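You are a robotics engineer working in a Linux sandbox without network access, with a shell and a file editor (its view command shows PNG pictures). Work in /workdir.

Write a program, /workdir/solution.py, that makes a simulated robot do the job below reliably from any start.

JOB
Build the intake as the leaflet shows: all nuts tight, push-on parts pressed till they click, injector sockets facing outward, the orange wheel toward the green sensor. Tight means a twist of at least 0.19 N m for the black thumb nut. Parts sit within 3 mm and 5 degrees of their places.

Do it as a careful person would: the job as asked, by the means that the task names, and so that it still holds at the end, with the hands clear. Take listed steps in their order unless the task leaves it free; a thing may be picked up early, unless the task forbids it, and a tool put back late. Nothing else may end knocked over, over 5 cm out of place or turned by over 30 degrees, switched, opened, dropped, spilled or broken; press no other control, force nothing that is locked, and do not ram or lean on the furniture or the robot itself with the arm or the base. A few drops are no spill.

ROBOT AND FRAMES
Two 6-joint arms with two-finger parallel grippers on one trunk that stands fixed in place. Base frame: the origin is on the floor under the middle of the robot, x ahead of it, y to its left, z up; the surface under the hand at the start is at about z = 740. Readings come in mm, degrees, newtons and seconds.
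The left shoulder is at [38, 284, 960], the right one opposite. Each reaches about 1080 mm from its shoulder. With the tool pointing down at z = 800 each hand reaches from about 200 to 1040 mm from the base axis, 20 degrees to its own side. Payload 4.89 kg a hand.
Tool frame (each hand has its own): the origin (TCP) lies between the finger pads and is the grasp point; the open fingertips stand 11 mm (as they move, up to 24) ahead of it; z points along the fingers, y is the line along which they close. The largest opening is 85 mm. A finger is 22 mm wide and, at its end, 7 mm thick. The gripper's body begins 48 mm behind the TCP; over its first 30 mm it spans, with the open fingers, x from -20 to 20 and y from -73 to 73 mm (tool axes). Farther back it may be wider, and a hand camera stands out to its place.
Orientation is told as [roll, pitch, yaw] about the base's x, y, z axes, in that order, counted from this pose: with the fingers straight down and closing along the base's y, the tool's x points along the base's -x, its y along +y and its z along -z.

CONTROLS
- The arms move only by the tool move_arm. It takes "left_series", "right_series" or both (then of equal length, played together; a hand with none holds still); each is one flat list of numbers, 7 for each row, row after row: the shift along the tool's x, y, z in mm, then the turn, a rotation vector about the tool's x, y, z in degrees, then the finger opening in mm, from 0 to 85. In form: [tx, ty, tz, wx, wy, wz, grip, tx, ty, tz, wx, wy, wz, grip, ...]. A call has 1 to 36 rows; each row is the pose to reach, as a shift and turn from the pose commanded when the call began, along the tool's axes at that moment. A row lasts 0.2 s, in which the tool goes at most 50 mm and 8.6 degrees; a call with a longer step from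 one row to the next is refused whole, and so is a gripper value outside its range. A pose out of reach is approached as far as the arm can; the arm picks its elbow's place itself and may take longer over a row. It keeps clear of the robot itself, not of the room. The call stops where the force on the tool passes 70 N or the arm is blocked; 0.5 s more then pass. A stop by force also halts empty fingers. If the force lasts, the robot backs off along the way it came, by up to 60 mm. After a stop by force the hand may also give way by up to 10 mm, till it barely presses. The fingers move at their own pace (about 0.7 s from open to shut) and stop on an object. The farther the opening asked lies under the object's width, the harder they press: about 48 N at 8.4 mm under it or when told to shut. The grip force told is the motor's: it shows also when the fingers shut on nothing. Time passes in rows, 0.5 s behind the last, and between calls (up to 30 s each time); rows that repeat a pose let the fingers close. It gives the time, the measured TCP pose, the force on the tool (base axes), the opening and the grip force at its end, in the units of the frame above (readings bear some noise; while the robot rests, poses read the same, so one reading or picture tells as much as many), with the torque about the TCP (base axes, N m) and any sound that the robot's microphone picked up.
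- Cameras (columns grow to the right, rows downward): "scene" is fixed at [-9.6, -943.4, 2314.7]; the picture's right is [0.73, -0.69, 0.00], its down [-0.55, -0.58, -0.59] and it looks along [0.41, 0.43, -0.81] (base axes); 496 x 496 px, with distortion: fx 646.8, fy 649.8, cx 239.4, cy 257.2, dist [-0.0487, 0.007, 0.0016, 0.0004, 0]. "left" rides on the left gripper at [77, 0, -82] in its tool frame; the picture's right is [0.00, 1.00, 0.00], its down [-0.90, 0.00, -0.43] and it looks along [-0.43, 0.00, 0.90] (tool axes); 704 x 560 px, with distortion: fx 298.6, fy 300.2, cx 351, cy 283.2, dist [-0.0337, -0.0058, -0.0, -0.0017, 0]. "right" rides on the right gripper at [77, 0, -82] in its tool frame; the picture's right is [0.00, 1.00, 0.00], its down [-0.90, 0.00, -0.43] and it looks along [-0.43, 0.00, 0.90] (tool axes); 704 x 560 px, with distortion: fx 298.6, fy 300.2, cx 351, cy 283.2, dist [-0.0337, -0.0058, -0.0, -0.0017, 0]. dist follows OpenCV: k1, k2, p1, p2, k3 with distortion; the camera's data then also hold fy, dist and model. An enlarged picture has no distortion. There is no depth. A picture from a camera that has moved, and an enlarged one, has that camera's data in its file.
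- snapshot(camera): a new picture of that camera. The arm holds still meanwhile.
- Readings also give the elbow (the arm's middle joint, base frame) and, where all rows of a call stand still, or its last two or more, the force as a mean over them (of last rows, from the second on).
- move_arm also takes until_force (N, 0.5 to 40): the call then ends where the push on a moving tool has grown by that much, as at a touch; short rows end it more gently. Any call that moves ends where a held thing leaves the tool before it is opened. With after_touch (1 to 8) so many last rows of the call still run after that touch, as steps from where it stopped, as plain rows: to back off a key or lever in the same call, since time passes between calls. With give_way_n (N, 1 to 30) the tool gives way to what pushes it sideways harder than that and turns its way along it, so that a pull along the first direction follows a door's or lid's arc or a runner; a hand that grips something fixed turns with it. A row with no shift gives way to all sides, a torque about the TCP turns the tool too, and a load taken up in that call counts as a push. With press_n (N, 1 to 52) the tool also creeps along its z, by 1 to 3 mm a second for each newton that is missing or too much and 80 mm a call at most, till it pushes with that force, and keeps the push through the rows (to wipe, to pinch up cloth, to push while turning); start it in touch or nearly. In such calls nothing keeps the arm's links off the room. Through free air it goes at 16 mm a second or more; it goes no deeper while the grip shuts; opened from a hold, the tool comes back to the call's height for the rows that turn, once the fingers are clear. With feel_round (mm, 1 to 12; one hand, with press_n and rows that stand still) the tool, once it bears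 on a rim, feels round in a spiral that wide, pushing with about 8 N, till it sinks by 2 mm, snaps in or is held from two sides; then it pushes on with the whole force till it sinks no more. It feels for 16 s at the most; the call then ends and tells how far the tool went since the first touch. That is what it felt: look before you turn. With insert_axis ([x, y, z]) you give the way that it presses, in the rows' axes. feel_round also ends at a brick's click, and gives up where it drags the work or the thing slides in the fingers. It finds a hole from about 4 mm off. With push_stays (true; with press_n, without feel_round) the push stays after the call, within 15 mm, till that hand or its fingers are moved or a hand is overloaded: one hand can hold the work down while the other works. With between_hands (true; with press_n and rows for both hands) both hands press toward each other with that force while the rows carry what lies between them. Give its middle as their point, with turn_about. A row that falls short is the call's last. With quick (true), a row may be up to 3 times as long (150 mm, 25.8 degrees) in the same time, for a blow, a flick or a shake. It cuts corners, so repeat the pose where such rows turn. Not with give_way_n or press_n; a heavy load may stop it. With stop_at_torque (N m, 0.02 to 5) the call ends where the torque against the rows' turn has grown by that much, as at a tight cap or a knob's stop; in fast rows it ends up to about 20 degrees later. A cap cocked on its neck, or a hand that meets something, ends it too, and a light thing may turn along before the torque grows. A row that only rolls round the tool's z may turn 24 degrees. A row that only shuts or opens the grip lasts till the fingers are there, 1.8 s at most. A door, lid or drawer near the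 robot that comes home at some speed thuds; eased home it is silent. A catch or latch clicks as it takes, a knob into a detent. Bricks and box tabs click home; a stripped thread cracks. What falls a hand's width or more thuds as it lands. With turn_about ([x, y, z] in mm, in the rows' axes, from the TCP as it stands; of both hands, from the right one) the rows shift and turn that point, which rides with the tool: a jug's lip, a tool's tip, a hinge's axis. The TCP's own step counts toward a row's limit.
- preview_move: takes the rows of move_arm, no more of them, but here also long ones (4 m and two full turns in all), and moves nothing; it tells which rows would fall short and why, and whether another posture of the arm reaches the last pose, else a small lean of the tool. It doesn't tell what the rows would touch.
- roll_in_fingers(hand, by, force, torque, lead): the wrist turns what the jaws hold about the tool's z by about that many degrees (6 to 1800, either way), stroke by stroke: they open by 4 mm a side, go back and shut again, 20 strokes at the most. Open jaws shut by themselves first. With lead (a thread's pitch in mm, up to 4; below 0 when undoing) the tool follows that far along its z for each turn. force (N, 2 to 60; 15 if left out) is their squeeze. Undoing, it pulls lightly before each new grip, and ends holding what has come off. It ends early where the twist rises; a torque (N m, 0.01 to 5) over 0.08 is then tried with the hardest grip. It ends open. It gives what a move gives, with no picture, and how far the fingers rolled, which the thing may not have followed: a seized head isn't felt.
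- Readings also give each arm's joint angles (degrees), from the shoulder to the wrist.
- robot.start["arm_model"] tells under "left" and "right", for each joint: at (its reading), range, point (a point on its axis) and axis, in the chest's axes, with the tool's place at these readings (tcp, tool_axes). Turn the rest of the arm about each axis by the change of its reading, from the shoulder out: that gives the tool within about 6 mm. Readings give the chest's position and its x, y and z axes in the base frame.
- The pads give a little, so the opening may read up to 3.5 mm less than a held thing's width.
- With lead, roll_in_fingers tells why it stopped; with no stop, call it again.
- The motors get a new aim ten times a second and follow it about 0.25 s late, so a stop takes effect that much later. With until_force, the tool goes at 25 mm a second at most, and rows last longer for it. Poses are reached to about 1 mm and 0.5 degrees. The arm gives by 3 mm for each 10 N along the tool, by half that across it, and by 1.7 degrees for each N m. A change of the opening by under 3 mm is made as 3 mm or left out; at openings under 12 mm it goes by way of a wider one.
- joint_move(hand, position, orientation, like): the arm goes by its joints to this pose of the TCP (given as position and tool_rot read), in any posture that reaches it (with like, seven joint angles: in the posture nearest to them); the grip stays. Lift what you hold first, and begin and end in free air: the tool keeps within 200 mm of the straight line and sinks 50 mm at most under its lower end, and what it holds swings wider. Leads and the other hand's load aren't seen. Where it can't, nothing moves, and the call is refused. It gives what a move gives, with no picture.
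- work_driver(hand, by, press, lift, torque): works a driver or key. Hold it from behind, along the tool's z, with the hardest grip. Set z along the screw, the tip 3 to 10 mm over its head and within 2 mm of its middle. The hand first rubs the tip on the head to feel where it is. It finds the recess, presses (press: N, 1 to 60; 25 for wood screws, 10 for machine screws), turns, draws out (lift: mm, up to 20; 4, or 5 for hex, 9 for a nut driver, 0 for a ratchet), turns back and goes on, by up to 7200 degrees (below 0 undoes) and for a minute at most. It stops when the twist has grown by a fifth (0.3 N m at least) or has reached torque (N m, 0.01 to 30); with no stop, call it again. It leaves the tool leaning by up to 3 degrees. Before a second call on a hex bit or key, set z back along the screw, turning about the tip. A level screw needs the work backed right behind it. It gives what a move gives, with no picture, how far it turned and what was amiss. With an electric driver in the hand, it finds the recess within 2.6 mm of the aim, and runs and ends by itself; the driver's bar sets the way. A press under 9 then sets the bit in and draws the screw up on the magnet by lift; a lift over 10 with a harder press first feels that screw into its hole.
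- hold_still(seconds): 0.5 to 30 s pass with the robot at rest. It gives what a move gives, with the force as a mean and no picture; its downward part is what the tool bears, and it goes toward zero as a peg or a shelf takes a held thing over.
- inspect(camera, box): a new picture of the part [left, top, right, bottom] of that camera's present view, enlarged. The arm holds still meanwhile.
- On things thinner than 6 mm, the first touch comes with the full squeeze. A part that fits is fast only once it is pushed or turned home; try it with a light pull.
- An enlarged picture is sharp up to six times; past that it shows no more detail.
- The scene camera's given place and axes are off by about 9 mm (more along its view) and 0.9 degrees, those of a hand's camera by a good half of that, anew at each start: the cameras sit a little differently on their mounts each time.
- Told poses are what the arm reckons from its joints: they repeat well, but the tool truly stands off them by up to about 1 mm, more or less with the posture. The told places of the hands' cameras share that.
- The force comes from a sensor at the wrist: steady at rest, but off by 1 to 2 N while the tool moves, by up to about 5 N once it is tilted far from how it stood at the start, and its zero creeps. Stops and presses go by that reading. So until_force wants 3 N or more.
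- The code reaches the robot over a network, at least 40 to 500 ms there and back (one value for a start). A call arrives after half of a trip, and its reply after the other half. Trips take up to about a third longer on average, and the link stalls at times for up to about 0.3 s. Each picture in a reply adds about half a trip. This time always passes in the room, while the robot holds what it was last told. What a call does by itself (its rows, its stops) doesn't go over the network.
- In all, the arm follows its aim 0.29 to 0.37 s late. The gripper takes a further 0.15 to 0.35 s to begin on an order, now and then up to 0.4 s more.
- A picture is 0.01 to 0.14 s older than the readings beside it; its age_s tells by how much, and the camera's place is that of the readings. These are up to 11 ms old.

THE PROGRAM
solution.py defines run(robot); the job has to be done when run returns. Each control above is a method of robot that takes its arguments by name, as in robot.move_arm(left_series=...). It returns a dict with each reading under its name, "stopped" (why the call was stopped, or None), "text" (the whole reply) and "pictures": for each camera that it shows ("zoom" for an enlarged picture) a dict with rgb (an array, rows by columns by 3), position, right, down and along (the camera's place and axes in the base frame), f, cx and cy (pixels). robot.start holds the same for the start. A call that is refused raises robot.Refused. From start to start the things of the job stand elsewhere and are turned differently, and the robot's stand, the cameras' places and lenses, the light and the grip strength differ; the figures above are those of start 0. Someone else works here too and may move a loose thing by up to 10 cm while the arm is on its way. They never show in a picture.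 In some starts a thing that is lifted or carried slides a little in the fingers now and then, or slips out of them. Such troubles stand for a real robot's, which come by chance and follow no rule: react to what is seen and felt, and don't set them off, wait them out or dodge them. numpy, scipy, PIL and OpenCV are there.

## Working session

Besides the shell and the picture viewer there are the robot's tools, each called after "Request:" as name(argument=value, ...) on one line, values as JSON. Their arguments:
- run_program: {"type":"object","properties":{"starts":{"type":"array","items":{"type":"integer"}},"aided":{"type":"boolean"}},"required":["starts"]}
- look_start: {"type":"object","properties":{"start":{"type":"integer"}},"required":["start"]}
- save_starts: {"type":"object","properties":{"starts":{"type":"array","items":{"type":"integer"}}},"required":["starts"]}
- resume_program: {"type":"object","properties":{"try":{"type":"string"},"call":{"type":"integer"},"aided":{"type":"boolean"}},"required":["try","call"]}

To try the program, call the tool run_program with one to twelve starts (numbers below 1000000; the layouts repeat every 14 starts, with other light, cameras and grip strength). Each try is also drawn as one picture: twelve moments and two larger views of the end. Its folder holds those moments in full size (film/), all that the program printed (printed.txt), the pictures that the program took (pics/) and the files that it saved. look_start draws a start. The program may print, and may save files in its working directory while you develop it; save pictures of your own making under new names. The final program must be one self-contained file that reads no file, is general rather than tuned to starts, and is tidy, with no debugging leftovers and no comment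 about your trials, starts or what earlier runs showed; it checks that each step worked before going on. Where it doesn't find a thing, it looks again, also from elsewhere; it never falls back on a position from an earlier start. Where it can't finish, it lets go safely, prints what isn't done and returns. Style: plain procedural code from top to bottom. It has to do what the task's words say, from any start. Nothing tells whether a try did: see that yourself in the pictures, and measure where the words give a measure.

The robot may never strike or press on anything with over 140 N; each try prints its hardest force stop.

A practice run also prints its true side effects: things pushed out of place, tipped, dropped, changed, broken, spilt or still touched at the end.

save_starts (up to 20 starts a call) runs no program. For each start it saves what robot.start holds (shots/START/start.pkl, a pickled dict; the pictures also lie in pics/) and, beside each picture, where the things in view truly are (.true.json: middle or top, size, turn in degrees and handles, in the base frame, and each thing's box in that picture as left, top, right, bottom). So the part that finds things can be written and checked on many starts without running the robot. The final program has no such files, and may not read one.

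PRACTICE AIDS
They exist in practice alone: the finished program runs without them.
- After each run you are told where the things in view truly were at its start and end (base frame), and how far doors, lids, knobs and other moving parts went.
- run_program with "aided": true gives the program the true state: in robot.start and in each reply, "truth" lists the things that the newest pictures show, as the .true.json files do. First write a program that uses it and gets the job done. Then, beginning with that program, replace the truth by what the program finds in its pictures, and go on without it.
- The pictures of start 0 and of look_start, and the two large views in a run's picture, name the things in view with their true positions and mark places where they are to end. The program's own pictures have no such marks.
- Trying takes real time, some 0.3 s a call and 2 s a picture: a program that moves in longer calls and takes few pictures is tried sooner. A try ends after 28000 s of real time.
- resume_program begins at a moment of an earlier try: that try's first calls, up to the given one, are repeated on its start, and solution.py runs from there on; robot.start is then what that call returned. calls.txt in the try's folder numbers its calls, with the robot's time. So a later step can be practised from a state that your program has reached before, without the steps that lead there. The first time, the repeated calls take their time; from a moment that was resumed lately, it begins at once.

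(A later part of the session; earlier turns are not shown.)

Request:
run_program(starts=[74,75,76,77,78,79,80,81,82,83])

```text
start 74: the program ran to its end; ended at 1974 s after 683 calls; force stops 0; side effects: none; picture: runs/037_start74/film.png
truly, at the start (base frame, mm): red fuel rail middle [665.0, 239.0, 754.0], turned 180.0 degrees; carbon plenum cover middle [546.0, -20.0, 769.0], turned -90.0 degrees; short silver trumpet middle [850.0, -310.0, 758.0], turned 95.0 degrees; long blue trumpet middle [844.0, -95.0, 767.0], turned -133.0 degrees; long blue trumpet middle [815.0, -430.0, 767.0], turned -79.0 degrees; short silver trumpet middle [588.0, -426.0, 758.0], turned 172.0 degrees; fuel injector middle [464.0, 291.0, 748.0], turned -66.0 degrees; fuel injector middle [564.0, 490.0, 748.0], turned 125.0 degrees; fuel injector middle [842.0, 459.0, 748.0], turned -105.0 degrees; fuel injector middle [902.0, 274.0, 748.0], turned -133.0 degrees; black thumb nut middle [512.0, 227.0, 747.0], turned -7.0 degrees; black thumb nut middle [687.0, 182.0, 747.0], turned 176.0 degrees; black thumb nut middle [550.0, 318.0, 747.0], turned -110.0 degrees; black thumb nut middle [718.0, 427.0, 747.0], turned 19.0 degrees; grey pressure sensor middle [609.0, -270.0, 750.0], turned 26.0 degrees; green temperature sensor middle [611.0, -319.0, 749.0], turned -155.0 degrees
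truly, at the end (base frame, mm): red fuel rail middle [666.0, -28.0, 813.0], turned -90.0 degrees; carbon plenum cover middle [759.0, -20.0, 831.0], turned -90.0 degrees; fuel injector middle [675.0, 76.0, 782.0], turned -90.0 degrees; fuel injector middle [675.0, 12.0, 782.0], turned -89.0 degrees; fuel injector middle [675.0, -52.0, 782.0], turned -90.0 degrees; fuel injector middle [675.0, -116.0, 782.0], turned -90.0 degrees; black thumb nut middle [652.0, 44.0, 834.0], turned 69.0 degrees; black thumb nut middle [742.0, -188.0, 813.0], turned 165.0 degrees; black thumb nut middle [652.0, -84.0, 834.0], turned -56.0 degrees; black thumb nut middle [742.0, 148.0, 813.0], turned 79.0 degrees; grey pressure sensor middle [759.0, 62.0, 860.0], turned 90.0 degrees; green temperature sensor middle [759.0, -102.0, 860.0], turned -23.0 degrees; white restrictor middle [759.0, -20.0, 881.0], turned -172.0 degrees; throttle body middle [759.0, -25.0, 920.0], turned -89.0 degrees; red air filter middle [759.0, -20.0, 955.0], turned -160.0 degrees
Trouble: the rail is no longer at its place
The intake is built.

start 75: the program ran to its end; ended at 1904 s after 711 calls; force stops 0; side effects: none; picture: runs/037_start75/film.png
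truly, at the start (base frame, mm): red fuel rail middle [665.0, 389.0, 754.0], turned 180.0 degrees; carbon plenum cover middle [532.0, 142.0, 769.0], turned -92.0 degrees; short silver trumpet middle [859.0, -109.0, 758.0], turned -91.0 degrees; long blue trumpet middle [875.0, 67.0, 767.0], turned -77.0 degrees; long blue trumpet middle [590.0, -375.0, 767.0], turned -86.0 degrees; short silver trumpet middle [712.0, -269.0, 758.0], turned -71.0 degrees; fuel injector middle [569.0, 467.0, 748.0], turned 60.0 degrees; fuel injector middle [834.0, 179.0, 748.0], turned -35.0 degrees; fuel injector middle [819.0, 336.0, 748.0], turned 13.0 degrees; fuel injector middle [579.0, 563.0, 748.0], turned 149.0 degrees; black thumb nut middle [854.0, 258.0, 747.0], turned 141.0 degrees; black thumb nut middle [616.0, 251.0, 747.0], turned 113.0 degrees; black thumb nut middle [624.0, 141.0, 747.0], turned 143.0 degrees; black thumb nut middle [846.0, 563.0, 747.0], turned -167.0 degrees; grey pressure sensor middle [605.0, -275.0, 750.0], turned -44.0 degrees; green temperature sensor middle [540.0, -144.0, 749.0], turned 61.0 degrees
truly, at the end (base frame, mm): red fuel rail middle [666.0, 122.0, 813.0], turned -90.0 degrees; carbon plenum cover middle [758.0, 130.0, 831.0], turned -90.0 degrees; fuel injector middle [675.0, 34.0, 782.0], turned -90.0 degrees; fuel injector middle [675.0, 98.0, 782.0], turned -90.0 degrees; fuel injector middle [675.0, 162.0, 782.0], turned -90.0 degrees; fuel injector middle [675.0, 226.0, 782.0], turned -89.0 degrees; black thumb nut middle [742.0, 298.0, 813.0], turned -115.0 degrees; black thumb nut middle [652.0, 194.0, 834.0], turned 179.0 degrees; black thumb nut middle [742.0, -38.0, 813.0], turned -161.0 degrees; black thumb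 nut middle [652.0, 66.0, 834.0], turned -122.0 degrees; grey pressure sensor middle [758.0, 212.0, 860.0], turned -90.0 degrees; green temperature sensor middle [758.0, 48.0, 860.0], turned -26.0 degrees; white restrictor middle [758.0, 130.0, 881.0], turned -16.0 degrees; throttle body middle [758.0, 125.0, 920.0], turned -89.0 degrees; red air filter middle [758.0, 130.0, 955.0], turned 79.0 degrees; injector block middle [718.0, 475.0, 747.0], turned -90.0 degrees
Trouble: the injector slipped out
Trouble: the green sensor slipped out
The intake is built.

start 76: the program ran to its end; ended at 1906 s after 675 calls; force stops 0; side effects: none; picture: runs/037_start76/film.png
truly, at the start (base frame, mm): red fuel rail middle [799.0, 106.0, 754.0], turned 176.0 degrees; carbon plenum cover middle [678.0, -137.0, 769.0], turned -86.0 degrees; short silver trumpet middle [952.0, -291.0, 758.0], turned 26.0 degrees; long blue trumpet middle [953.0, -507.0, 767.0], turned 28.0 degrees; long blue trumpet middle [729.0, -378.0, 767.0], turned -138.0 degrees; short silver trumpet middle [821.0, -395.0, 758.0], turned 97.0 degrees; fuel injector middle [618.0, 329.0, 748.0], turned 46.0 degrees; fuel injector middle [891.0, 328.0, 748.0], turned 124.0 degrees; fuel injector middle [790.0, 259.0, 748.0], turned -103.0 degrees; fuel injector middle [828.0, 31.0, 750.0], turned 18.0 degrees; black thumb nut middle [643.0, 186.0, 747.0], turned -84.0 degrees; black thumb nut middle [631.0, 92.0, 747.0], turned -52.0 degrees; black thumb nut middle [1049.0, 125.0, 747.0], turned -153.0 degrees; black thumb nut middle [711.0, 293.0, 747.0], turned 71.0 degrees; grey pressure sensor middle [756.0, -493.0, 750.0], turned -38.0 degrees; green temperature sensor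 middle [809.0, -486.0, 749.0], turned -134.0 degrees
truly, at the end (base frame, mm): red fuel rail middle [766.0, -178.0, 813.0], turned -90.0 degrees; carbon plenum cover middle [857.0, -170.0, 831.0], turned -90.0 degrees; fuel injector middle [775.0, -74.0, 782.0], turned -90.0 degrees; fuel injector middle [775.0, -202.0, 782.0], turned -91.0 degrees; fuel injector middle [775.0, -138.0, 782.0], turned -90.0 degrees; fuel injector middle [775.0, -266.0, 782.0], turned -90.0 degrees; black thumb nut middle [752.0, -234.0, 834.0], turned -36.0 degrees; black thumb nut middle [752.0, -106.0, 834.0], turned 7.0 degrees; black thumb nut middle [842.0, -338.0, 813.0], turned -101.0 degrees; black thumb nut middle [842.0, -2.0, 813.0], turned 130.0 degrees; grey pressure sensor middle [857.0, -88.0, 860.0], turned 90.0 degrees; green temperature sensor middle [857.0, -252.0, 860.0], turned -60.0 degrees; white restrictor middle [857.0, -170.0, 881.0], turned -41.0 degrees; throttle body middle [857.0, -174.0, 920.0], turned -90.0 degrees; red air filter middle [857.0, -170.0, 955.0], turned 171.0 degrees
The intake is built.

start 77: the program ran to its end; ended at 1900 s after 677 calls; force stops 0; side effects: none; picture: runs/037_start77/film.png
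truly, at the start (base frame, mm): red fuel rail middle [691.0, 416.0, 754.0], turned -31.0 degrees; carbon plenum cover middle [603.0, -36.0, 769.0], turned 91.0 degrees; short silver trumpet middle [603.0, -525.0, 758.0], turned -98.0 degrees; long blue trumpet middle [682.0, -485.0, 767.0], turned 63.0 degrees; long blue trumpet middle [795.0, -578.0, 767.0], turned 139.0 degrees; short silver trumpet middle [712.0, -310.0, 758.0], turned -6.0 degrees; fuel injector middle [877.0, 59.0, 748.0], turned 173.0 degrees; fuel injector middle [927.0, 132.0, 748.0], turned 61.0 degrees; fuel injector middle [525.0, 317.0, 748.0], turned 35.0 degrees; fuel injector middle [848.0, 132.0, 748.0], turned -96.0 degrees; black thumb nut middle [730.0, 204.0, 747.0], turned 23.0 degrees; black thumb nut middle [646.0, 199.0, 747.0], turned 86.0 degrees; black thumb nut middle [959.0, 193.0, 747.0], turned 175.0 degrees; black thumb nut middle [591.0, 287.0, 747.0], turned 170.0 degrees; grey pressure sensor middle [853.0, -390.0, 750.0], turned 16.0 degrees; green temperature sensor middle [539.0, -296.0, 749.0], turned -76.0 degrees
truly, at the end (base frame, mm): red fuel rail middle [716.0, -78.0, 813.0], turned -90.0 degrees; carbon plenum cover middle [808.0, -70.0, 831.0], turned -90.0 degrees; fuel injector middle [725.0, -166.0, 782.0], turned -89.0 degrees; fuel injector middle [725.0, 26.0, 782.0], turned -90.0 degrees; fuel injector middle [725.0, -38.0, 782.0], turned -89.0 degrees; fuel injector middle [725.0, -102.0, 782.0], turned -90.0 degrees; black thumb nut middle [792.0, 98.0, 813.0], turned 104.0 degrees; black thumb nut middle [702.0, -134.0, 834.0], turned 170.0 degrees; black thumb nut middle [792.0, -238.0, 813.0], turned -132.0 degrees; black thumb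 nut middle [702.0, -6.0, 834.0], turned -119.0 degrees; grey pressure sensor middle [809.0, 12.0, 860.0], turned 90.0 degrees; green temperature sensor middle [808.0, -152.0, 860.0], turned -46.0 degrees; white restrictor middle [808.0, -70.0, 881.0], turned -153.0 degrees; throttle body middle [808.0, -75.0, 920.0], turned -89.0 degrees; red air filter middle [808.0, -70.0, 955.0], turned 62.0 degrees
Trouble: the rail is no longer at its place
The intake is built.

start 78: the program ran to its end; ended at 1697 s after 631 calls; force stops 0; side effects: none; picture: runs/037_start78/film.png
truly, at the start (base frame, mm): red fuel rail middle [645.0, 131.0, 754.0], turned 180.0 degrees; carbon plenum cover middle [572.0, -117.0, 769.0], turned -81.0 degrees; short silver trumpet middle [666.0, -564.0, 758.0], turned 20.0 degrees; long blue trumpet middle [905.0, -494.0, 767.0], turned -113.0 degrees; long blue trumpet middle [863.0, -261.0, 767.0], turned -84.0 degrees; short silver trumpet middle [491.0, -354.0, 758.0], turned -103.0 degrees; fuel injector middle [680.0, 400.0, 748.0], turned 128.0 degrees; fuel injector middle [842.0, 249.0, 748.0], turned 10.0 degrees; fuel injector middle [502.0, 228.0, 748.0], turned 85.0 degrees; fuel injector middle [848.0, 95.0, 748.0], turned -39.0 degrees; black thumb nut middle [730.0, 328.0, 747.0], turned -90.0 degrees; black thumb nut middle [585.0, 358.0, 747.0], turned 142.0 degrees; black thumb nut middle [841.0, 188.0, 747.0], turned -113.0 degrees; black thumb nut middle [574.0, 198.0, 747.0], turned 80.0 degrees; grey pressure sensor middle [921.0, -343.0, 750.0], turned -74.0 degrees; green temperature sensor middle [602.0, -497.0, 749.0], turned -112.0 degrees
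truly, at the end (base frame, mm): red fuel rail middle [666.0, -128.0, 813.0], turned -90.0 degrees; carbon plenum cover middle [757.0, -120.0, 831.0], turned -90.0 degrees; fuel injector middle [675.0, -88.0, 782.0], turned -90.0 degrees; fuel injector middle [675.0, -152.0, 782.0], turned -90.0 degrees; fuel injector middle [675.0, -24.0, 782.0], turned -90.0 degrees; fuel injector middle [675.0, -216.0, 782.0], turned -89.0 degrees; black thumb nut middle [742.0, 48.0, 813.0], turned -23.0 degrees; black thumb nut middle [652.0, -56.0, 834.0], turned -163.0 degrees; black thumb nut middle [742.0, -288.0, 813.0], turned -74.0 degrees; black thumb nut middle [652.0, -184.0, 834.0], turned 154.0 degrees; grey pressure sensor middle [757.0, -38.0, 860.0], turned -90.0 degrees; green temperature sensor middle [757.0, -202.0, 860.0], turned -66.0 degrees; white restrictor middle [757.0, -120.0, 881.0], turned -52.0 degrees; throttle body middle [757.0, -125.0, 920.0], turned -90.0 degrees; red air filter middle [757.0, -120.0, 955.0], turned 13.0 degrees
The intake is built.

start 79: the program ran to its end; ended at 2152 s after 795 calls; force stops 0; side effects: none; picture: runs/037_start79/film.png
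truly, at the start (base frame, mm): red fuel rail middle [1012.0, 448.0, 754.0], turned 61.0 degrees; carbon plenum cover middle [662.0, -3.0, 769.0], turned -92.0 degrees; short silver trumpet middle [870.0, -354.0, 758.0], turned 85.0 degrees; long blue trumpet middle [925.0, -171.0, 767.0], turned -55.0 degrees; long blue trumpet middle [806.0, -257.0, 767.0], turned 75.0 degrees; short silver trumpet middle [960.0, -386.0, 758.0], turned -4.0 degrees; fuel injector middle [575.0, 293.0, 748.0], turned 42.0 degrees; fuel injector middle [733.0, 503.0, 748.0], turned -159.0 degrees; fuel injector middle [791.0, 235.0, 750.0], turned 33.0 degrees; fuel injector middle [626.0, 528.0, 748.0], turned -23.0 degrees; black thumb nut middle [699.0, 413.0, 747.0], turned -97.0 degrees; black thumb nut middle [799.0, 294.0, 747.0], turned 96.0 degrees; black thumb nut middle [725.0, 272.0, 747.0], turned -167.0 degrees; black thumb nut middle [853.0, 446.0, 747.0], turned 111.0 degrees; grey pressure sensor middle [761.0, -503.0, 750.0], turned -100.0 degrees; green temperature sensor middle [583.0, -233.0, 749.0], turned 57.0 degrees
truly, at the end (base frame, mm): red fuel rail middle [766.0, 22.0, 813.0], turned -90.0 degrees; carbon plenum cover middle [858.0, 30.0, 831.0], turned -90.0 degrees; fuel injector middle [775.0, 126.0, 782.0], turned -89.0 degrees; fuel injector middle [775.0, -2.0, 782.0], turned -89.0 degrees; fuel injector middle [775.0, -66.0, 782.0], turned -91.0 degrees; fuel injector middle [775.0, 62.0, 782.0], turned -90.0 degrees; black thumb nut middle [752.0, 94.0, 834.0], turned -42.0 degrees; black thumb nut middle [842.0, 198.0, 813.0], turned -172.0 degrees; black thumb nut middle [752.0, -34.0, 834.0], turned -116.0 degrees; black thumb nut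 middle [842.0, -138.0, 813.0], turned 161.0 degrees; grey pressure sensor middle [857.0, 112.0, 860.0], turned -90.0 degrees; green temperature sensor middle [858.0, -52.0, 860.0], turned -37.0 degrees; white restrictor middle [858.0, 30.0, 881.0], turned -156.0 degrees; throttle body middle [858.0, 25.0, 920.0], turned -89.0 degrees; red air filter middle [858.0, 30.0, 955.0], turned 152.0 degrees
Trouble: the injector slipped out
Trouble: the silver trumpet slipped out
The intake is built.

start 80: the program ran to its end; ended at 1959 s after 730 calls; force stops 0; side effects: none; picture: runs/037_start80/film.png
truly, at the start (base frame, mm): red fuel rail middle [700.0, 248.0, 754.0], turned 178.0 degrees; carbon plenum cover middle [669.0, -57.0, 769.0], turned -91.0 degrees; short silver trumpet middle [950.0, -24.0, 758.0], turned 126.0 degrees; long blue trumpet middle [1007.0, -300.0, 767.0], turned 52.0 degrees; long blue trumpet middle [757.0, -334.0, 767.0], turned 157.0 degrees; short silver trumpet middle [961.0, -170.0, 758.0], turned -92.0 degrees; fuel injector middle [906.0, 226.0, 748.0], turned 122.0 degrees; fuel injector middle [669.0, 175.0, 748.0], turned 20.0 degrees; fuel injector middle [986.0, 296.0, 748.0], turned 95.0 degrees; fuel injector middle [650.0, 319.0, 748.0], turned -51.0 degrees; black thumb nut middle [785.0, 427.0, 747.0], turned 133.0 degrees; black thumb nut middle [636.0, 400.0, 747.0], turned -81.0 degrees; black thumb nut middle [898.0, 374.0, 747.0], turned 24.0 degrees; black thumb nut middle [709.0, 443.0, 747.0], turned -179.0 degrees; grey pressure sensor middle [801.0, -407.0, 750.0], turned -72.0 degrees; green temperature sensor middle [929.0, -288.0, 749.0], turned 166.0 degrees
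truly, at the end (base frame, mm): red fuel rail middle [766.0, -28.0, 813.0], turned -90.0 degrees; carbon plenum cover middle [857.0, -19.0, 831.0], turned -90.0 degrees; fuel injector middle [775.0, -52.0, 782.0], turned -90.0 degrees; fuel injector middle [775.0, 12.0, 782.0], turned -91.0 degrees; fuel injector middle [775.0, -116.0, 782.0], turned -90.0 degrees; fuel injector middle [775.0, 76.0, 782.0], turned -90.0 degrees; black thumb nut middle [842.0, 148.0, 813.0], turned -165.0 degrees; black thumb nut middle [752.0, 44.0, 834.0], turned -25.0 degrees; black thumb nut middle [842.0, -188.0, 813.0], turned 12.0 degrees; black thumb nut middle [752.0, -84.0, 834.0], turned -139.0 degrees; grey pressure sensor middle [857.0, 63.0, 860.0], turned 90.0 degrees; green temperature sensor middle [857.0, -101.0, 860.0], turned -35.0 degrees; white restrictor middle [857.0, -19.0, 881.0], turned -134.0 degrees; throttle body middle [858.0, -24.0, 920.0], turned -89.0 degrees; red air filter middle [857.0, -19.0, 955.0], turned 34.0 degrees
Trouble: the injector slipped out
Trouble: the table was not felt where it should be
Trouble: the throttle slipped out
The intake is built.

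start 81: the program ran to its end; ended at 1923 s after 655 calls; force stops 0; side effects: none; picture: runs/037_start81/film.png
truly, at the start (base frame, mm): red fuel rail middle [605.0, 293.0, 754.0], turned -178.0 degrees; carbon plenum cover middle [429.0, 44.0, 769.0], turned -87.0 degrees; short silver trumpet middle [744.0, -63.0, 758.0], turned 179.0 degrees; long blue trumpet middle [485.0, -375.0, 767.0], turned 173.0 degrees; long blue trumpet middle [730.0, -248.0, 767.0], turned 106.0 degrees; short silver trumpet middle [786.0, -360.0, 758.0], turned 114.0 degrees; fuel injector middle [402.0, 316.0, 748.0], turned 71.0 degrees; fuel injector middle [583.0, 464.0, 748.0], turned 124.0 degrees; fuel injector middle [725.0, 142.0, 748.0], turned 178.0 degrees; fuel injector middle [689.0, 479.0, 748.0], turned 51.0 degrees; black thumb nut middle [525.0, 209.0, 747.0], turned 162.0 degrees; black thumb nut middle [391.0, 393.0, 747.0], turned 15.0 degrees; black thumb nut middle [860.0, 269.0, 747.0], turned 166.0 degrees; black thumb nut middle [500.0, 431.0, 747.0], turned 159.0 degrees; grey pressure sensor middle [517.0, 21.0, 750.0], turned -86.0 degrees; green temperature sensor middle [520.0, -89.0, 749.0], turned -33.0 degrees
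truly, at the end (base frame, mm): red fuel rail middle [567.0, 22.0, 813.0], turned -90.0 degrees; carbon plenum cover middle [658.0, 30.0, 831.0], turned -90.0 degrees; fuel injector middle [575.0, 126.0, 782.0], turned -90.0 degrees; fuel injector middle [575.0, 62.0, 782.0], turned -90.0 degrees; fuel injector middle [575.0, -66.0, 782.0], turned -90.0 degrees; fuel injector middle [575.0, -2.0, 782.0], turned -90.0 degrees; black thumb nut middle [642.0, 198.0, 813.0], turned -151.0 degrees; black thumb nut middle [552.0, 94.0, 834.0], turned 56.0 degrees; black thumb nut middle [642.0, -138.0, 813.0], turned -111.0 degrees; black thumb nut middle [552.0, -34.0, 834.0], turned -155.0 degrees; grey pressure sensor middle [658.0, 112.0, 860.0], turned -90.0 degrees; green temperature sensor middle [658.0, -52.0, 860.0], turned -127.0 degrees; white restrictor middle [658.0, 29.0, 881.0], turned -16.0 degrees; throttle body middle [658.0, 25.0, 920.0], turned -89.0 degrees; red air filter middle [658.0, 29.0, 955.0], turned -65.0 degrees; injector block middle [618.0, 375.0, 747.0], turned -90.0 degrees
The intake is built.

start 82: the program ran to its end; ended at 1823 s after 632 calls; force stops 0; side effects: none; picture: runs/037_start82/film.png
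truly, at the start (base frame, mm): red fuel rail middle [745.0, 148.0, 754.0], turned 5.0 degrees; carbon plenum cover middle [546.0, -70.0, 769.0], turned -90.0 degrees; short silver trumpet middle [872.0, -316.0, 758.0], turned -88.0 degrees; long blue trumpet middle [832.0, -109.0, 767.0], turned -161.0 degrees; long blue trumpet middle [719.0, -411.0, 767.0], turned 174.0 degrees; short silver trumpet middle [662.0, -487.0, 758.0], turned 120.0 degrees; fuel injector middle [463.0, 152.0, 748.0], turned 52.0 degrees; fuel injector middle [539.0, 176.0, 748.0], turned 167.0 degrees; fuel injector middle [666.0, 424.0, 748.0], turned -142.0 degrees; fuel injector middle [540.0, 295.0, 748.0], turned -138.0 degrees; black thumb nut middle [542.0, 238.0, 747.0], turned -51.0 degrees; black thumb nut middle [769.0, 359.0, 747.0], turned -57.0 degrees; black thumb nut middle [822.0, -16.0, 747.0], turned 103.0 degrees; black thumb nut middle [534.0, 389.0, 747.0], turned 157.0 degrees; grey pressure sensor middle [492.0, -315.0, 750.0], turned -23.0 degrees; green temperature sensor middle [803.0, -495.0, 749.0], turned 98.0 degrees
truly, at the end (base frame, mm): red fuel rail middle [667.0, -78.0, 813.0], turned -90.0 degrees; carbon plenum cover middle [758.0, -70.0, 831.0], turned -90.0 degrees; fuel injector middle [675.0, 26.0, 782.0], turned -91.0 degrees; fuel injector middle [675.0, -166.0, 782.0], turned -90.0 degrees; fuel injector middle [675.0, -102.0, 782.0], turned -90.0 degrees; fuel injector middle [675.0, -38.0, 782.0], turned -90.0 degrees; black thumb nut middle [652.0, -134.0, 834.0], turned 15.0 degrees; black thumb nut middle [742.0, 98.0, 813.0], turned 1.0 degrees; black thumb nut middle [742.0, -238.0, 813.0], turned -163.0 degrees; black thumb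 nut middle [652.0, -6.0, 834.0], turned -161.0 degrees; grey pressure sensor middle [758.0, 12.0, 860.0], turned 90.0 degrees; green temperature sensor middle [758.0, -152.0, 860.0], turned -27.0 degrees; white restrictor middle [758.0, -70.0, 881.0], turned -167.0 degrees; throttle body middle [758.0, -75.0, 920.0], turned -90.0 degrees; red air filter middle [758.0, -70.0, 955.0], turned 68.0 degrees
The intake is built.

start 83: the program ran to its end; ended at 1587 s after 540 calls; force stops 0; side effects: none; picture: runs/037_start83/film.png
truly, at the start (base frame, mm): red fuel rail middle [731.0, -85.0, 754.0], turned 90.0 degrees; carbon plenum cover middle [627.0, -104.0, 769.0], turned -88.0 degrees; short silver trumpet middle [907.0, -344.0, 758.0], turned 4.0 degrees; long blue trumpet middle [950.0, -146.0, 767.0], turned 89.0 degrees; long blue trumpet middle [965.0, -432.0, 767.0], turned -146.0 degrees; short silver trumpet middle [702.0, -373.0, 758.0], turned -89.0 degrees; fuel injector middle [626.0, 199.0, 748.0], turned -87.0 degrees; fuel injector middle [724.0, 171.0, 748.0], turned -98.0 degrees; fuel injector middle [659.0, 259.0, 748.0], turned -126.0 degrees; fuel injector middle [955.0, 0.0, 748.0], turned -6.0 degrees; black thumb nut middle [924.0, 365.0, 747.0], turned 122.0 degrees; black thumb nut middle [705.0, 381.0, 747.0], turned 110.0 degrees; black thumb nut middle [697.0, 129.0, 747.0], turned 98.0 degrees; black thumb nut middle [652.0, 394.0, 747.0], turned 161.0 degrees; grey pressure sensor middle [938.0, -277.0, 750.0], turned -13.0 degrees; green temperature sensor middle [612.0, -452.0, 749.0], turned -89.0 degrees
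truly, at the end (base frame, mm): red fuel rail middle [766.0, -78.0, 813.0], turned -90.0 degrees; carbon plenum cover middle [825.0, -96.0, 858.0], turned -91.0 degrees; short silver trumpet middle [858.0, -166.0, 796.0], turned 60.0 degrees; long blue trumpet middle [858.0, -102.0, 805.0], turned 134.0 degrees; long blue trumpet middle [858.0, -38.0, 805.0], turned -125.0 degrees; short silver trumpet middle [858.0, 26.0, 796.0], turned -38.0 degrees; fuel injector middle [775.0, 26.0, 782.0], turned -90.0 degrees; fuel injector middle [775.0, -102.0, 782.0], turned -90.0 degrees; fuel injector middle [775.0, -38.0, 782.0], turned -90.0 degrees; fuel injector middle [775.0, -166.0, 782.0], turned -89.0 degrees; black thumb nut middle [924.0, 365.0, 747.0], turned 122.0 degrees; black thumb nut middle [705.0, 381.0, 747.0], turned 110.0 degrees; black thumb nut middle [752.0, -134.0, 834.0], turned 167.0 degrees; black thumb nut middle [752.0, -6.0, 834.0], turned -132.0 degrees; grey pressure sensor middle [938.0, -277.0, 750.0], turned -13.0 degrees; green temperature sensor middle [612.0, -452.0, 749.0], turned -89.0 degrees
Trouble: the cover slipped out
Trouble: no cover is to be seen
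FAILED ('cover', 'base', (0, 0, 62))
Not done: cover, nut, nut, grey sensor, green sensor, restrictor, throttle, filter
```

```bash
cd /workdir; grep -l "leant" runs/037*/log.txt | head; grep -h "SLIP" runs/037*/log.txt | cut -c1-230 | head -20; sed -n '/STEP 11/,$p' runs/037_start83/log.txt | cut -c1-210 | head -70; cat dev/sv.py | head -30
```

```text
 654 1918.4     SLIP right at [758.3 -19.8 960.7] rel base [  0.4   0.3 221.2] pick ('throttle', [607.0, -549.0, 769.0], 1856.8) w 31.3 0.9 None ['press_on_top', 'press']
  58  162.4    SLIP right at [653.8  59.1 906.4] rel base [-104.   -70.   166.3] pick ('injector', [597.0, -22.0, 923.0], 146.7) w 0.0 44.1 thud ['insert', 'line_up']
 566 1671.0    SLIP right at [ 724.  -212.6  836.8] rel base [ -34.1 -342.2   97. ] pick ('green sensor', [690.0, -265.0, 774.0], 1663.5) w 0.0 43.0 None ['insert', 'line_up']
  88  212.1   SLIP left at [671.2 430.3 794.9] rel base [-186.6  399.8   55. ] pick ('injector', [628.0, 546.0, 767.0], 204.2) w 0.0 38.2 None ['hand_over']
 368 1001.3    SLIP right at [ 894.  -137.1  881.4] rel base [  36.2 -167.4  141.6] pick ('silver trumpet', [960.0, -385.0, 785.0], 991.6) w 38.4 0.1 None ['insert', 'line_up']
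 205  427.5   SLIP left at [966.1 289.5 792. ] rel base [107.9 309.1  52.4] pick ('injector', [966.0, 289.0, 767.0], 421.7) w 0.0 35.1 None ['pick_up']
 671 1849.5    SLIP right at [ 767.3 -380.4  821.6] rel base [ -90.7 -360.9   82.4] pick ('throttle', [701.0, -434.0, 769.0], 1841.8) w 22.8 2.1 None ['insert', 'line_up']
 391 1165.7    SLIP right at [857.5 -69.6 966.3] rel base [ -0.7   0.2 226.5] pick ('cover', [627.0, -104.0, 811.0], 1154.0) w 3.5 1.9 None ['insert', 'line_up']
 381 1143.3  === STEP 11 cover cpu 124
 381 1143.3  route_for cover[ 626. -104.  769.] arr
 381 1143.3   -> leg[right w40 (6, 4, 0) last=True cost4.1]
 382 1146.9  examine cover[ 626. -104.  769.] leg[right w40 (6, 4, 0) last=True cost4.1]
 385 1150.0   search cover [385, 384] 3 1.18(0.51)@627,-104,769/0 1.18(0.51)@627,-104,769/0 0.79(0.35)@627,-104,769/0
 385 1150.0   fit cover v [385, 384] q0.51 [-0. -0. -0.] [ 0. -0.  0.]
 385 1150.0   fit cover v [385, 384] q0.51 [-0. -0. -0.] [ 0. -0.  0.]
 385 1150.0   -> True
 385 1150.0  route_for cover[ 627. -104.  769.] arr
 385 1150.0   -> leg[right w40 (6, 4, 0) last=True cost4.1]
 385 1150.0  come_over cover[ 627. -104.  769.] leg[right w40 (6, 4, 0) last=True cost4.1]
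 387 1154.0   fit cover v [387] q0.52 [-0.1 -0.2 -0. ] [ 0. -0. -0.]
 387 1154.0  pick_up cover[ 627. -104.  769.] leg[right w40 (6, 4, 0) last=True cost4.1]
 387 1154.0   grasp right cover[ 627. -104.  769.] [ 627.  -103.8  810.7]l0 40
 389 1159.4    grip 0 -> 38.3 force 54.5
 390 1161.2  insert right base[824. -70. 786.] [ 0.  0. 62.]l180 6
 390 1161.2   line_up right base[824. -70. 786.] [ 0.  0. 62.]l180 True
 391 1165.7    REPLY move_arm {'stopped': 'stopped in row 18 (right hand): the held thing left the tool; the commanded pose is now the measured one'}
 391 1165.7    SLIP right at [857.5 -69.6 966.3] rel base [ -0.7   0.2 226.5] pick ('cover', [627.0, -104.0, 811.0], 1154.0) w 3.5 1.9 None ['insert', 'line_up']
 391 1165.7    TROUBLE the cover slipped out
 391 1165.7  lose cover[857. -70. 925.]
 392 1168.4  === STEP 11 cover cpu 126
 392 1168.4  look_for cover
 397 1181.3   search cover [394, 397] 2 -0.53(0.33)@1142,-137,769/0 -0.60(0.25)@1160,-150,769/0
 397 1181.3   search cover [394, 397] 0 
 397 1181.3   search_perched cover[857. -70. 925.] (dict,dict) n21 130
 397 1181.3    search cover [394, 397] 13 0.24(0.34)@701,-191,920/77 0.21(0.31)@837,-135,936/100 0.18(0.22)@714,-196,925/146 0.14(0.32)@703,-3,899/13 0.09(0.19)@806,-165,916/67
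 397 1181.3   check_doubtful cover n12
 417 1230.9   search cover [413, 415, 417] 0 
 428 1258.5   search cover [423, 426, 428] 0 
 440 1290.1   search cover [435, 438, 440] 2 0.14(0.06)@580,-699,769/0 -0.46(0.38)@1117,-118,769/0
 452 1319.4   search cover [447, 450, 452] 3 0.40(0.11)@956,-181,769/0 0.19(0.12)@945,-211,769/0 -0.47(0.14)@941,19,769/0
 452 1319.4  look_for cover
 458 1337.5   search cover [455, 458] 5 0.42(0.17)@784,119,769/0 -0.30(0.10)@761,-270,769/0 -0.48(0.27)@1116,-260,769/0 -0.51(0.36)@1172,-238,769/0 -0.53(0.24)@1150,-233,769/0
 458 1337.5   search cover [455, 458] 0 
 458 1337.5   search_perched cover[857. -70. 925.] (dict,dict) n21 130
 458 1337.5    search cover [455, 458] 13 1.14(0.78)@1021,-259,845/136 0.75(0.60)@1027,-193,920/139 0.42(0.32)@733,-4,891/94 0.35(0.35)@986,-215,872/102 0.31(0.23)@988,-162,922/130
 458 1337.5   check_doubtful cover n12
 458 1337.5    examine cover[1021. -259.  845.]
 462 1353.9     search cover [462, 461] 0 
 462 1353.9     search cover [461] 0 
 462 1353.9     search_perched cover[1021. -259.  845.] (dict,dict) n21 25
 462 1353.9      search cover [462, 461] 13 0.73(0.54)@1048,-291,1035/144 0.70(0.55)@1047,-117,824/79 0.60(0.60)@1011,-528,968/107 0.58(0.30)@1052,-313,1024/150 0.56(0.60)@901,-244,949/59
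 465 1364.2     search cover [461, 465, 464] 0 
 465 1364.2     search cover [464] 0 
 465 1364.2     search_perched cover[1021. -259.  845.] n4 n21 25
 465 1364.2      search cover [461, 465, 464] 13 0.62(0.62)@1158,-182,1032/87 0.30(0.44)@874,-174,897/71 0.24(0.19)@1028,-233,1023/159 0.12(0.19)@778,-188,850/59 0.12(0.33)@976,-81,876/35
 465 1364.2     -> False
 465 1364.2    examine cover[1027. -193.  920.]
 468 1377.1     search cover [468, 467] 0 
 468 1377.1     search cover [467] 0 
 468 1377.1     search_perched cover[1027. -193.  920.] (dict,dict) n21 25
 468 1377.1      search cover [468, 467] 13 1.37(0.84)@923,-391,1053/79 1.36(0.83)@901,-435,1019/95 0.75(0.64)@1094,-193,1064/154 0.69(0.44)@864,-129,878/93 0.55(0.57)@938,-413,1025/56
 471 1387.8     search cover [471, 470] 0 
 471 1387.8     search cover [470] 0 
 471 1387.8     search_perched cover[ 923. -391. 1053.] (dict,dict) n21 25
 471 1387.8      search cover [471, 470] 13 0.57(0.57)@842,-252,1113/89 0.42(0.40)@873,-214,1031/91 0.39(0.18)@877,-682,1056/75 0.37(0.20)@839,-652,1075/108 0.37(0.43)@842,-580,1069/58
 474 1398.0     search cover [470, 474, 473] 0 
 474 1398.0     search cover [473] 0 
 474 1398.0     search_perched cover[ 923. -391. 1053.] n4 n21 25
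 474 1398.0      search cover [470, 474, 473] 13 0.42(0.28)@673,-484,1079/61 0.37(0.36)@694,-383,1037/59 0.28(0.29)@911,-468,1226/61 0.28(0.20)@668,-283,1034/56 0.27(0.29)@659,-482,1108/63
 474 1398.0     -> False
 474 1398.0    examine cover[733.  -4. 891.]
 477 1412.0     search cover [477, 476] 0 
 477 1412.0     search cover [476] 0 
 477 1412.0     search_perched cover[733.  -4. 891.] (dict,dict) n21 25
 477 1412.0      search cover [477, 476] 13 1.05(0.62)@626,5,1015/84 0.95(0.72)@881,-167,1046/35 0.47(0.37)@842,-126,811/9 0.18(0.37)@847,-110,819/23 0.14(0.36)@759,-20,889/88
 480 1423.9     search cover [480, 479] 0 
 480 1423.9     search cover [479] 0 
 480 1423.9     search_perched cover[ 626.    5. 1015.] (dict,dict) n21 25
# usage: sv.py run id... : show views with the fits / known things drawn
exec(open('/workdir/dev/lib.py').read())
def stream(run):
    f=open(glob.glob('/workdir/runs/%s*/views.pkl'%run)[0],'rb'); V={}; F=[]
    while True:
        try: r=pickle.load(f)
        except Exception: break
        if 'fit' in r: F.append(r)
        else: V[r['id']]=r
    return V,F
def getview(V,i):
    v=dict(V[i]); v['rgb']=cv2.imdecode(v['rgb'],1); world['wood']=v['wood']; world['table']=v['table']; world['things']=v['things']
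    v['grippers']=[(gripper_pieces(round(min(85,v['opening']))),v['tool']),(gripper_pieces(round(min(85,v['other'][0])))+WRIST_PIECES,v['other'][1])]
    return v
if __name__=='__main__':
    V,F=stream(sys.argv[1]); ims=[]
    for a in sys.argv[2:]:
        i=int(a.rstrip('rk')); v=getview(V,i); im=bright(v['rgb'],.7)
        if a[-1]=='k': im=overlay(v,[t for t in v['things'] if not t.get('hand')])
        elif a[-1]!='r':
            for f in F:
                if i in f['ids'] and f['fit']!='pads': last=f; draw(im,v,model(f['fit']),f['T'],r=9)
        cv2.putText(im,a,(5,20),0,.7,(255,0,255),2); s=min(1,560/im.shape[1]) if len(sys.argv)>4 else 1
        ims.append(cv2.resize(im,None,fx=s,fy=s,interpolation=cv2.INTER_AREA))
    sheet(ims,min(3,len(ims)) if len(ims)!=4 else 2)
```

```bash
cd /workdir && cat src/45_finding.py
```

```text
# ---------------------------------------------------------------- finding the things

KIT = {'base': 1, 'leaflet': 1, 'cover': 1, 'holder': 1, 'rail': 1, 'blue trumpet': 2, 'filter': 1, 'injector': 4,
       'green sensor': 1, 'restrictor': 1, 'throttle': 1, 'silver trumpet': 2, 'grey sensor': 1, 'nut': 4}
LEAST_MERIT = {'base': 0.75, 'leaflet': 0.6, 'injector': 0.55, 'throttle': 0.7, 'filter': 0.7}
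GOOD_FIT = 0.5


def find_table(views):
    """The lowest and highest x and y of the table top, as far as the views show it."""
    grid = np.stack(np.meshgrid(np.arange(250, 1400, 5.0), np.arange(-1100, 1100, 5.0), TABLE, indexing='ij'), -1)[:, :, 0]
    seen = np.array([lookup(view, shades(view), grid) for view in views])
    wood = ((seen == 0).sum(0) > 0.3 * (seen != UNSEEN).sum(0)).astype(np.uint8)
    labels = cv2.connectedComponents(cv2.morphologyEx(wood, cv2.MORPH_OPEN, np.ones((5, 5))))[1]
    top = grid[(labels > 0) & (np.bincount(labels.ravel())[labels] > 1500)][:, :2]
    return np.percentile(top, [0.2, 99.8], axis=0)


def on_table(points, margin=0):
    low, high = world['table']
    return ((points[..., :2] > low + margin) & (points[..., :2] < high - margin)).all(-1)


def others(thing=None):
    """The things that are not in a hand, but for one."""
    return [t for t in world['things'] if t is not thing and not t.get('hand')]


def centre_of(thing):
    return apply(thing['pose'], model(thing['kind'])['centre'])


def overlap(kind, T, known):
    """How deep a thing at this pose would stand in the known things."""
    m = model(kind)
    points, centre = apply(T, m['spots']), apply(T, m['centre'])
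    near = [t for t in known if norm(centre_of(t) - centre) < m['radius'] + model(t['kind'])['radius']]
    return max([depth_in(model(t['kind'])['solids'], apply(inv(t['pose']), points)).max() for t in near], default=-1)


def nearest_views(views, kind, T, count):
    """The views that show the most of a thing."""
    points = apply(T, model(kind)['spots'])
    detail = [np.mean(lookup(view, shades(view), points) != UNSEEN) * view['f'] / norm(view['camera'][:3, 3] - T[:3, 3])
              for view in views]
    return [views[i] for i in np.argsort(detail)[::-1][:count] if detail[i] > 0.05]


def on_the_table(kind, T):
    return shifted(T, (TABLE - apply(T, model(kind)['corners'])[:, 2].min()) * Z)


def at_rest(kind, T):
    """Whether a pose is one in which a thing can rest on the bare table."""
    m = model(kind)
    ups = m['rests'][:, 2, :3]
    off = abs(angle(ups, Z) - angle(T[2, :3], Z)) if kind in ROUND else angle(ups, T[2, :3])
    return off.min() < 12 and abs(apply(T, m['corners'])[:, 2].min() - TABLE) < 1


def fit_resting(kind, T, views, known, shift):
    """Fit a thing that rests on the table and lies within about twice `shift` of a pose."""
    m, tilt = model(kind), 0.05 if abs(T[2, 2]) > 0.999 else 3 if kind == 'injector' else 0.7
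    for size in (shift, max(1, shift / 4)):
        give = size, size, 0.1, tilt, tilt, min(8, 100 * size / m['radius'])
        T, quality = fit_edges(m, on_the_table(kind, T), views, give, known, count=600, tolerance=max(0.5, size / 4))
    return on_the_table(kind, T), quality


def fit_perched(kind, T, views, known, shift):
    """Fit a thing that may be tilted any way, at any height."""
    m = model(kind)
    for size in np.maximum(0.7, shift * np.array([1.6, 0.7, 0.3])):
        give = [size] * 3 + [min(12, 120 * size / m['radius'])] * 3
        T, quality = fit_edges(m, T, views, give, known, count=2500, tolerance=max(0.5, size / 2.5))
    return T, quality


def fit_leaflet(T, views):
    """Shift and turn the leaflet till the rim of its front divides the paper from the wood."""
    slope = np.linspace(0, 1, 12)[:, None] * [152, 0, 263]
    rim = np.vstack([np.linspace(-213, 213, 24)[:, None] * Y, slope + 213 * Y, slope - 213 * Y])
    outward = np.repeat([-X, Y, -Y], [24, 12, 12], axis=0)
    for size in (90, 40, 15, 5):
        moves = np.random.default_rng(0).uniform(-size, size, (600, 3))
        poses = T @ pose(moves * [0.4, 1, 0], rot(moves[:, 2:] / 7 * Z))
        T = poses[np.argmax(sum(np.sign(gap) * BARE[lookup(view, shades(view), apply(poses, rim + gap * size * outward))].sum(1)
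                                for view in views for gap in (-0.5, -0.15, 0.15, 0.5)))]
    return T


def ranked(kind, guesses, views, images, known, perched=False):
    """Fit guessed poses by their edges. Gives (merit, share of edges matched, pose) for each, the likeliest first."""
    found = []
    for T in guesses:
        best = nearest_views(views, kind, T, 3)
        if best:
            T, quality = (fit_perched if perched else fit_resting)(kind, T, best, known, 2 + model(kind)['radius'] / 35)
            depth = np.clip(overlap(kind, T, known) - 3, 0, 10)
            doubt = depth / 40 + max(0, GOOD_FIT - quality) if perched else depth / 10
            if not any(t['kind'] == kind and same_pose(kind, T, t['pose'], 12, 181) for t in known):
                found.append((colour_scores(kind, T[None], views, images)[0] + quality - doubt, quality, T))
    return best_first(found)


def best_first(found):
    return sorted(found, key=lambda item: -item[0])


def search(kind, views, known, rests, count):
    """Where things of a kind may lie on the table."""
    images = [unexplained(view, known) for view in views]
    guesses = colour_search(kind, views, images, on_table, rests, count, 3)
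    return ranked(kind, [T for score, T in guesses if score > 0.25], views, images, known)


def search_near(thing, views, known, reach):
    """How a thing may lie on the table close to where it was, trying each way in which it can rest."""
    kind, centre = thing['kind'], centre_of(thing)
    images = [unexplained(view, known) for view in views]
    guesses = []
    for rest in model(kind)['rests']:
        count = 1 if kind in ROUND and abs(rest[2, 2]) > 0.99 else 7 if kind == 'nut' else 3
        guesses += colour_search(kind, views, images, lambda p: norm((p - centre)[:, :2], axis=1) < reach, [rest], count, count)
    least = max([0.25] + [score - 0.22 for score, _ in guesses])
    guesses = [thing['pose']] * int(at_rest(kind, thing['pose'])) + [T for score, T in guesses if score > least]
    return ranked(kind, guesses, views, images, known)


def settled(kind, places, turns, heights):
    """The poses in which a thing, so turned and with its centre over these places, touches what lies below."""
    m = model(kind)
    poses = pose(places * [1, 1, 0], turns) @ pose(-m['centre'])
    points = apply(poses, np.vstack([m['spots'], m['tips']]))
    return shifted(poses, (np.maximum(height_at(heights, points), TABLE) - points[..., 2]).max(1)[:, None] * Z)


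def best_apart(kind, poses, scores, count, per_place):
    """The poses that score best among those that differ clearly."""
    kept, scores, radius = [], scores.copy(), model(kind)['radius']
    while len(kept) < count and scores.max() > -1:
        kept.append(poses[scores.argmax()])
        crowded = same_pose(kind, np.array(kept), kept[-1], radius, 181).sum() >= per_place
        scores[same_pose(kind, poses, kept[-1], *((radius, 181) if crowded else (radius / 3, 30)))] = -1
    return np.array(kept)


def search_perched(thing, views, known, reach):
    """How a thing may lie close to where it was if it is tilted any way, or lies on other things."""
    kind, m, random = thing['kind'], model(thing['kind']), np.random.default_rng()
    heights, images = height_map(known), [discounted(view, known) for view in views]
    count = int(np.clip(400 * (reach / m['radius']) ** 2, 6000, 30000))
    places = centre_of(thing) + random.uniform(-reach, reach, (count, 3))
    turns = Rotation.random(count).as_matrix()
    turns[::2] = rot(random.uniform(0, 360, (count, 1))[::2] * Z) @ random.choice(m['rests'], count)[::2, :3, :3]
    poses = np.concatenate([settled(kind, places[i], turns[i], heights) for i in np.array_split(range(count), 10)])
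    for spread in (1, 0.8, 0.6, 0.45, 0.3, 0.2, 0.1):
        kept = best_apart(kind, poses, colour_scores(kind, poses, views, images), 80, 20)
        poses = np.repeat(kept, 40, axis=0)
        centres, moves = (poses @ np.r_[m['centre'], 1])[:, :3], random.normal(0, spread, (2, len(poses), 3))
        poses = pose(centres + moves[0] * m['radius'] / 4, rot(25 * moves[1])) @ pose(-centres) @ poses
        poses = np.concatenate([kept, poses[apply(poses, m['tips'])[..., 2].min(1) > TABLE - 3]])
    guesses = best_apart(kind, poses, colour_scores(kind, poses, views, images), 12, 6)
    return ranked(kind, [thing['pose'], *guesses], views, images, known, perched=True)
```

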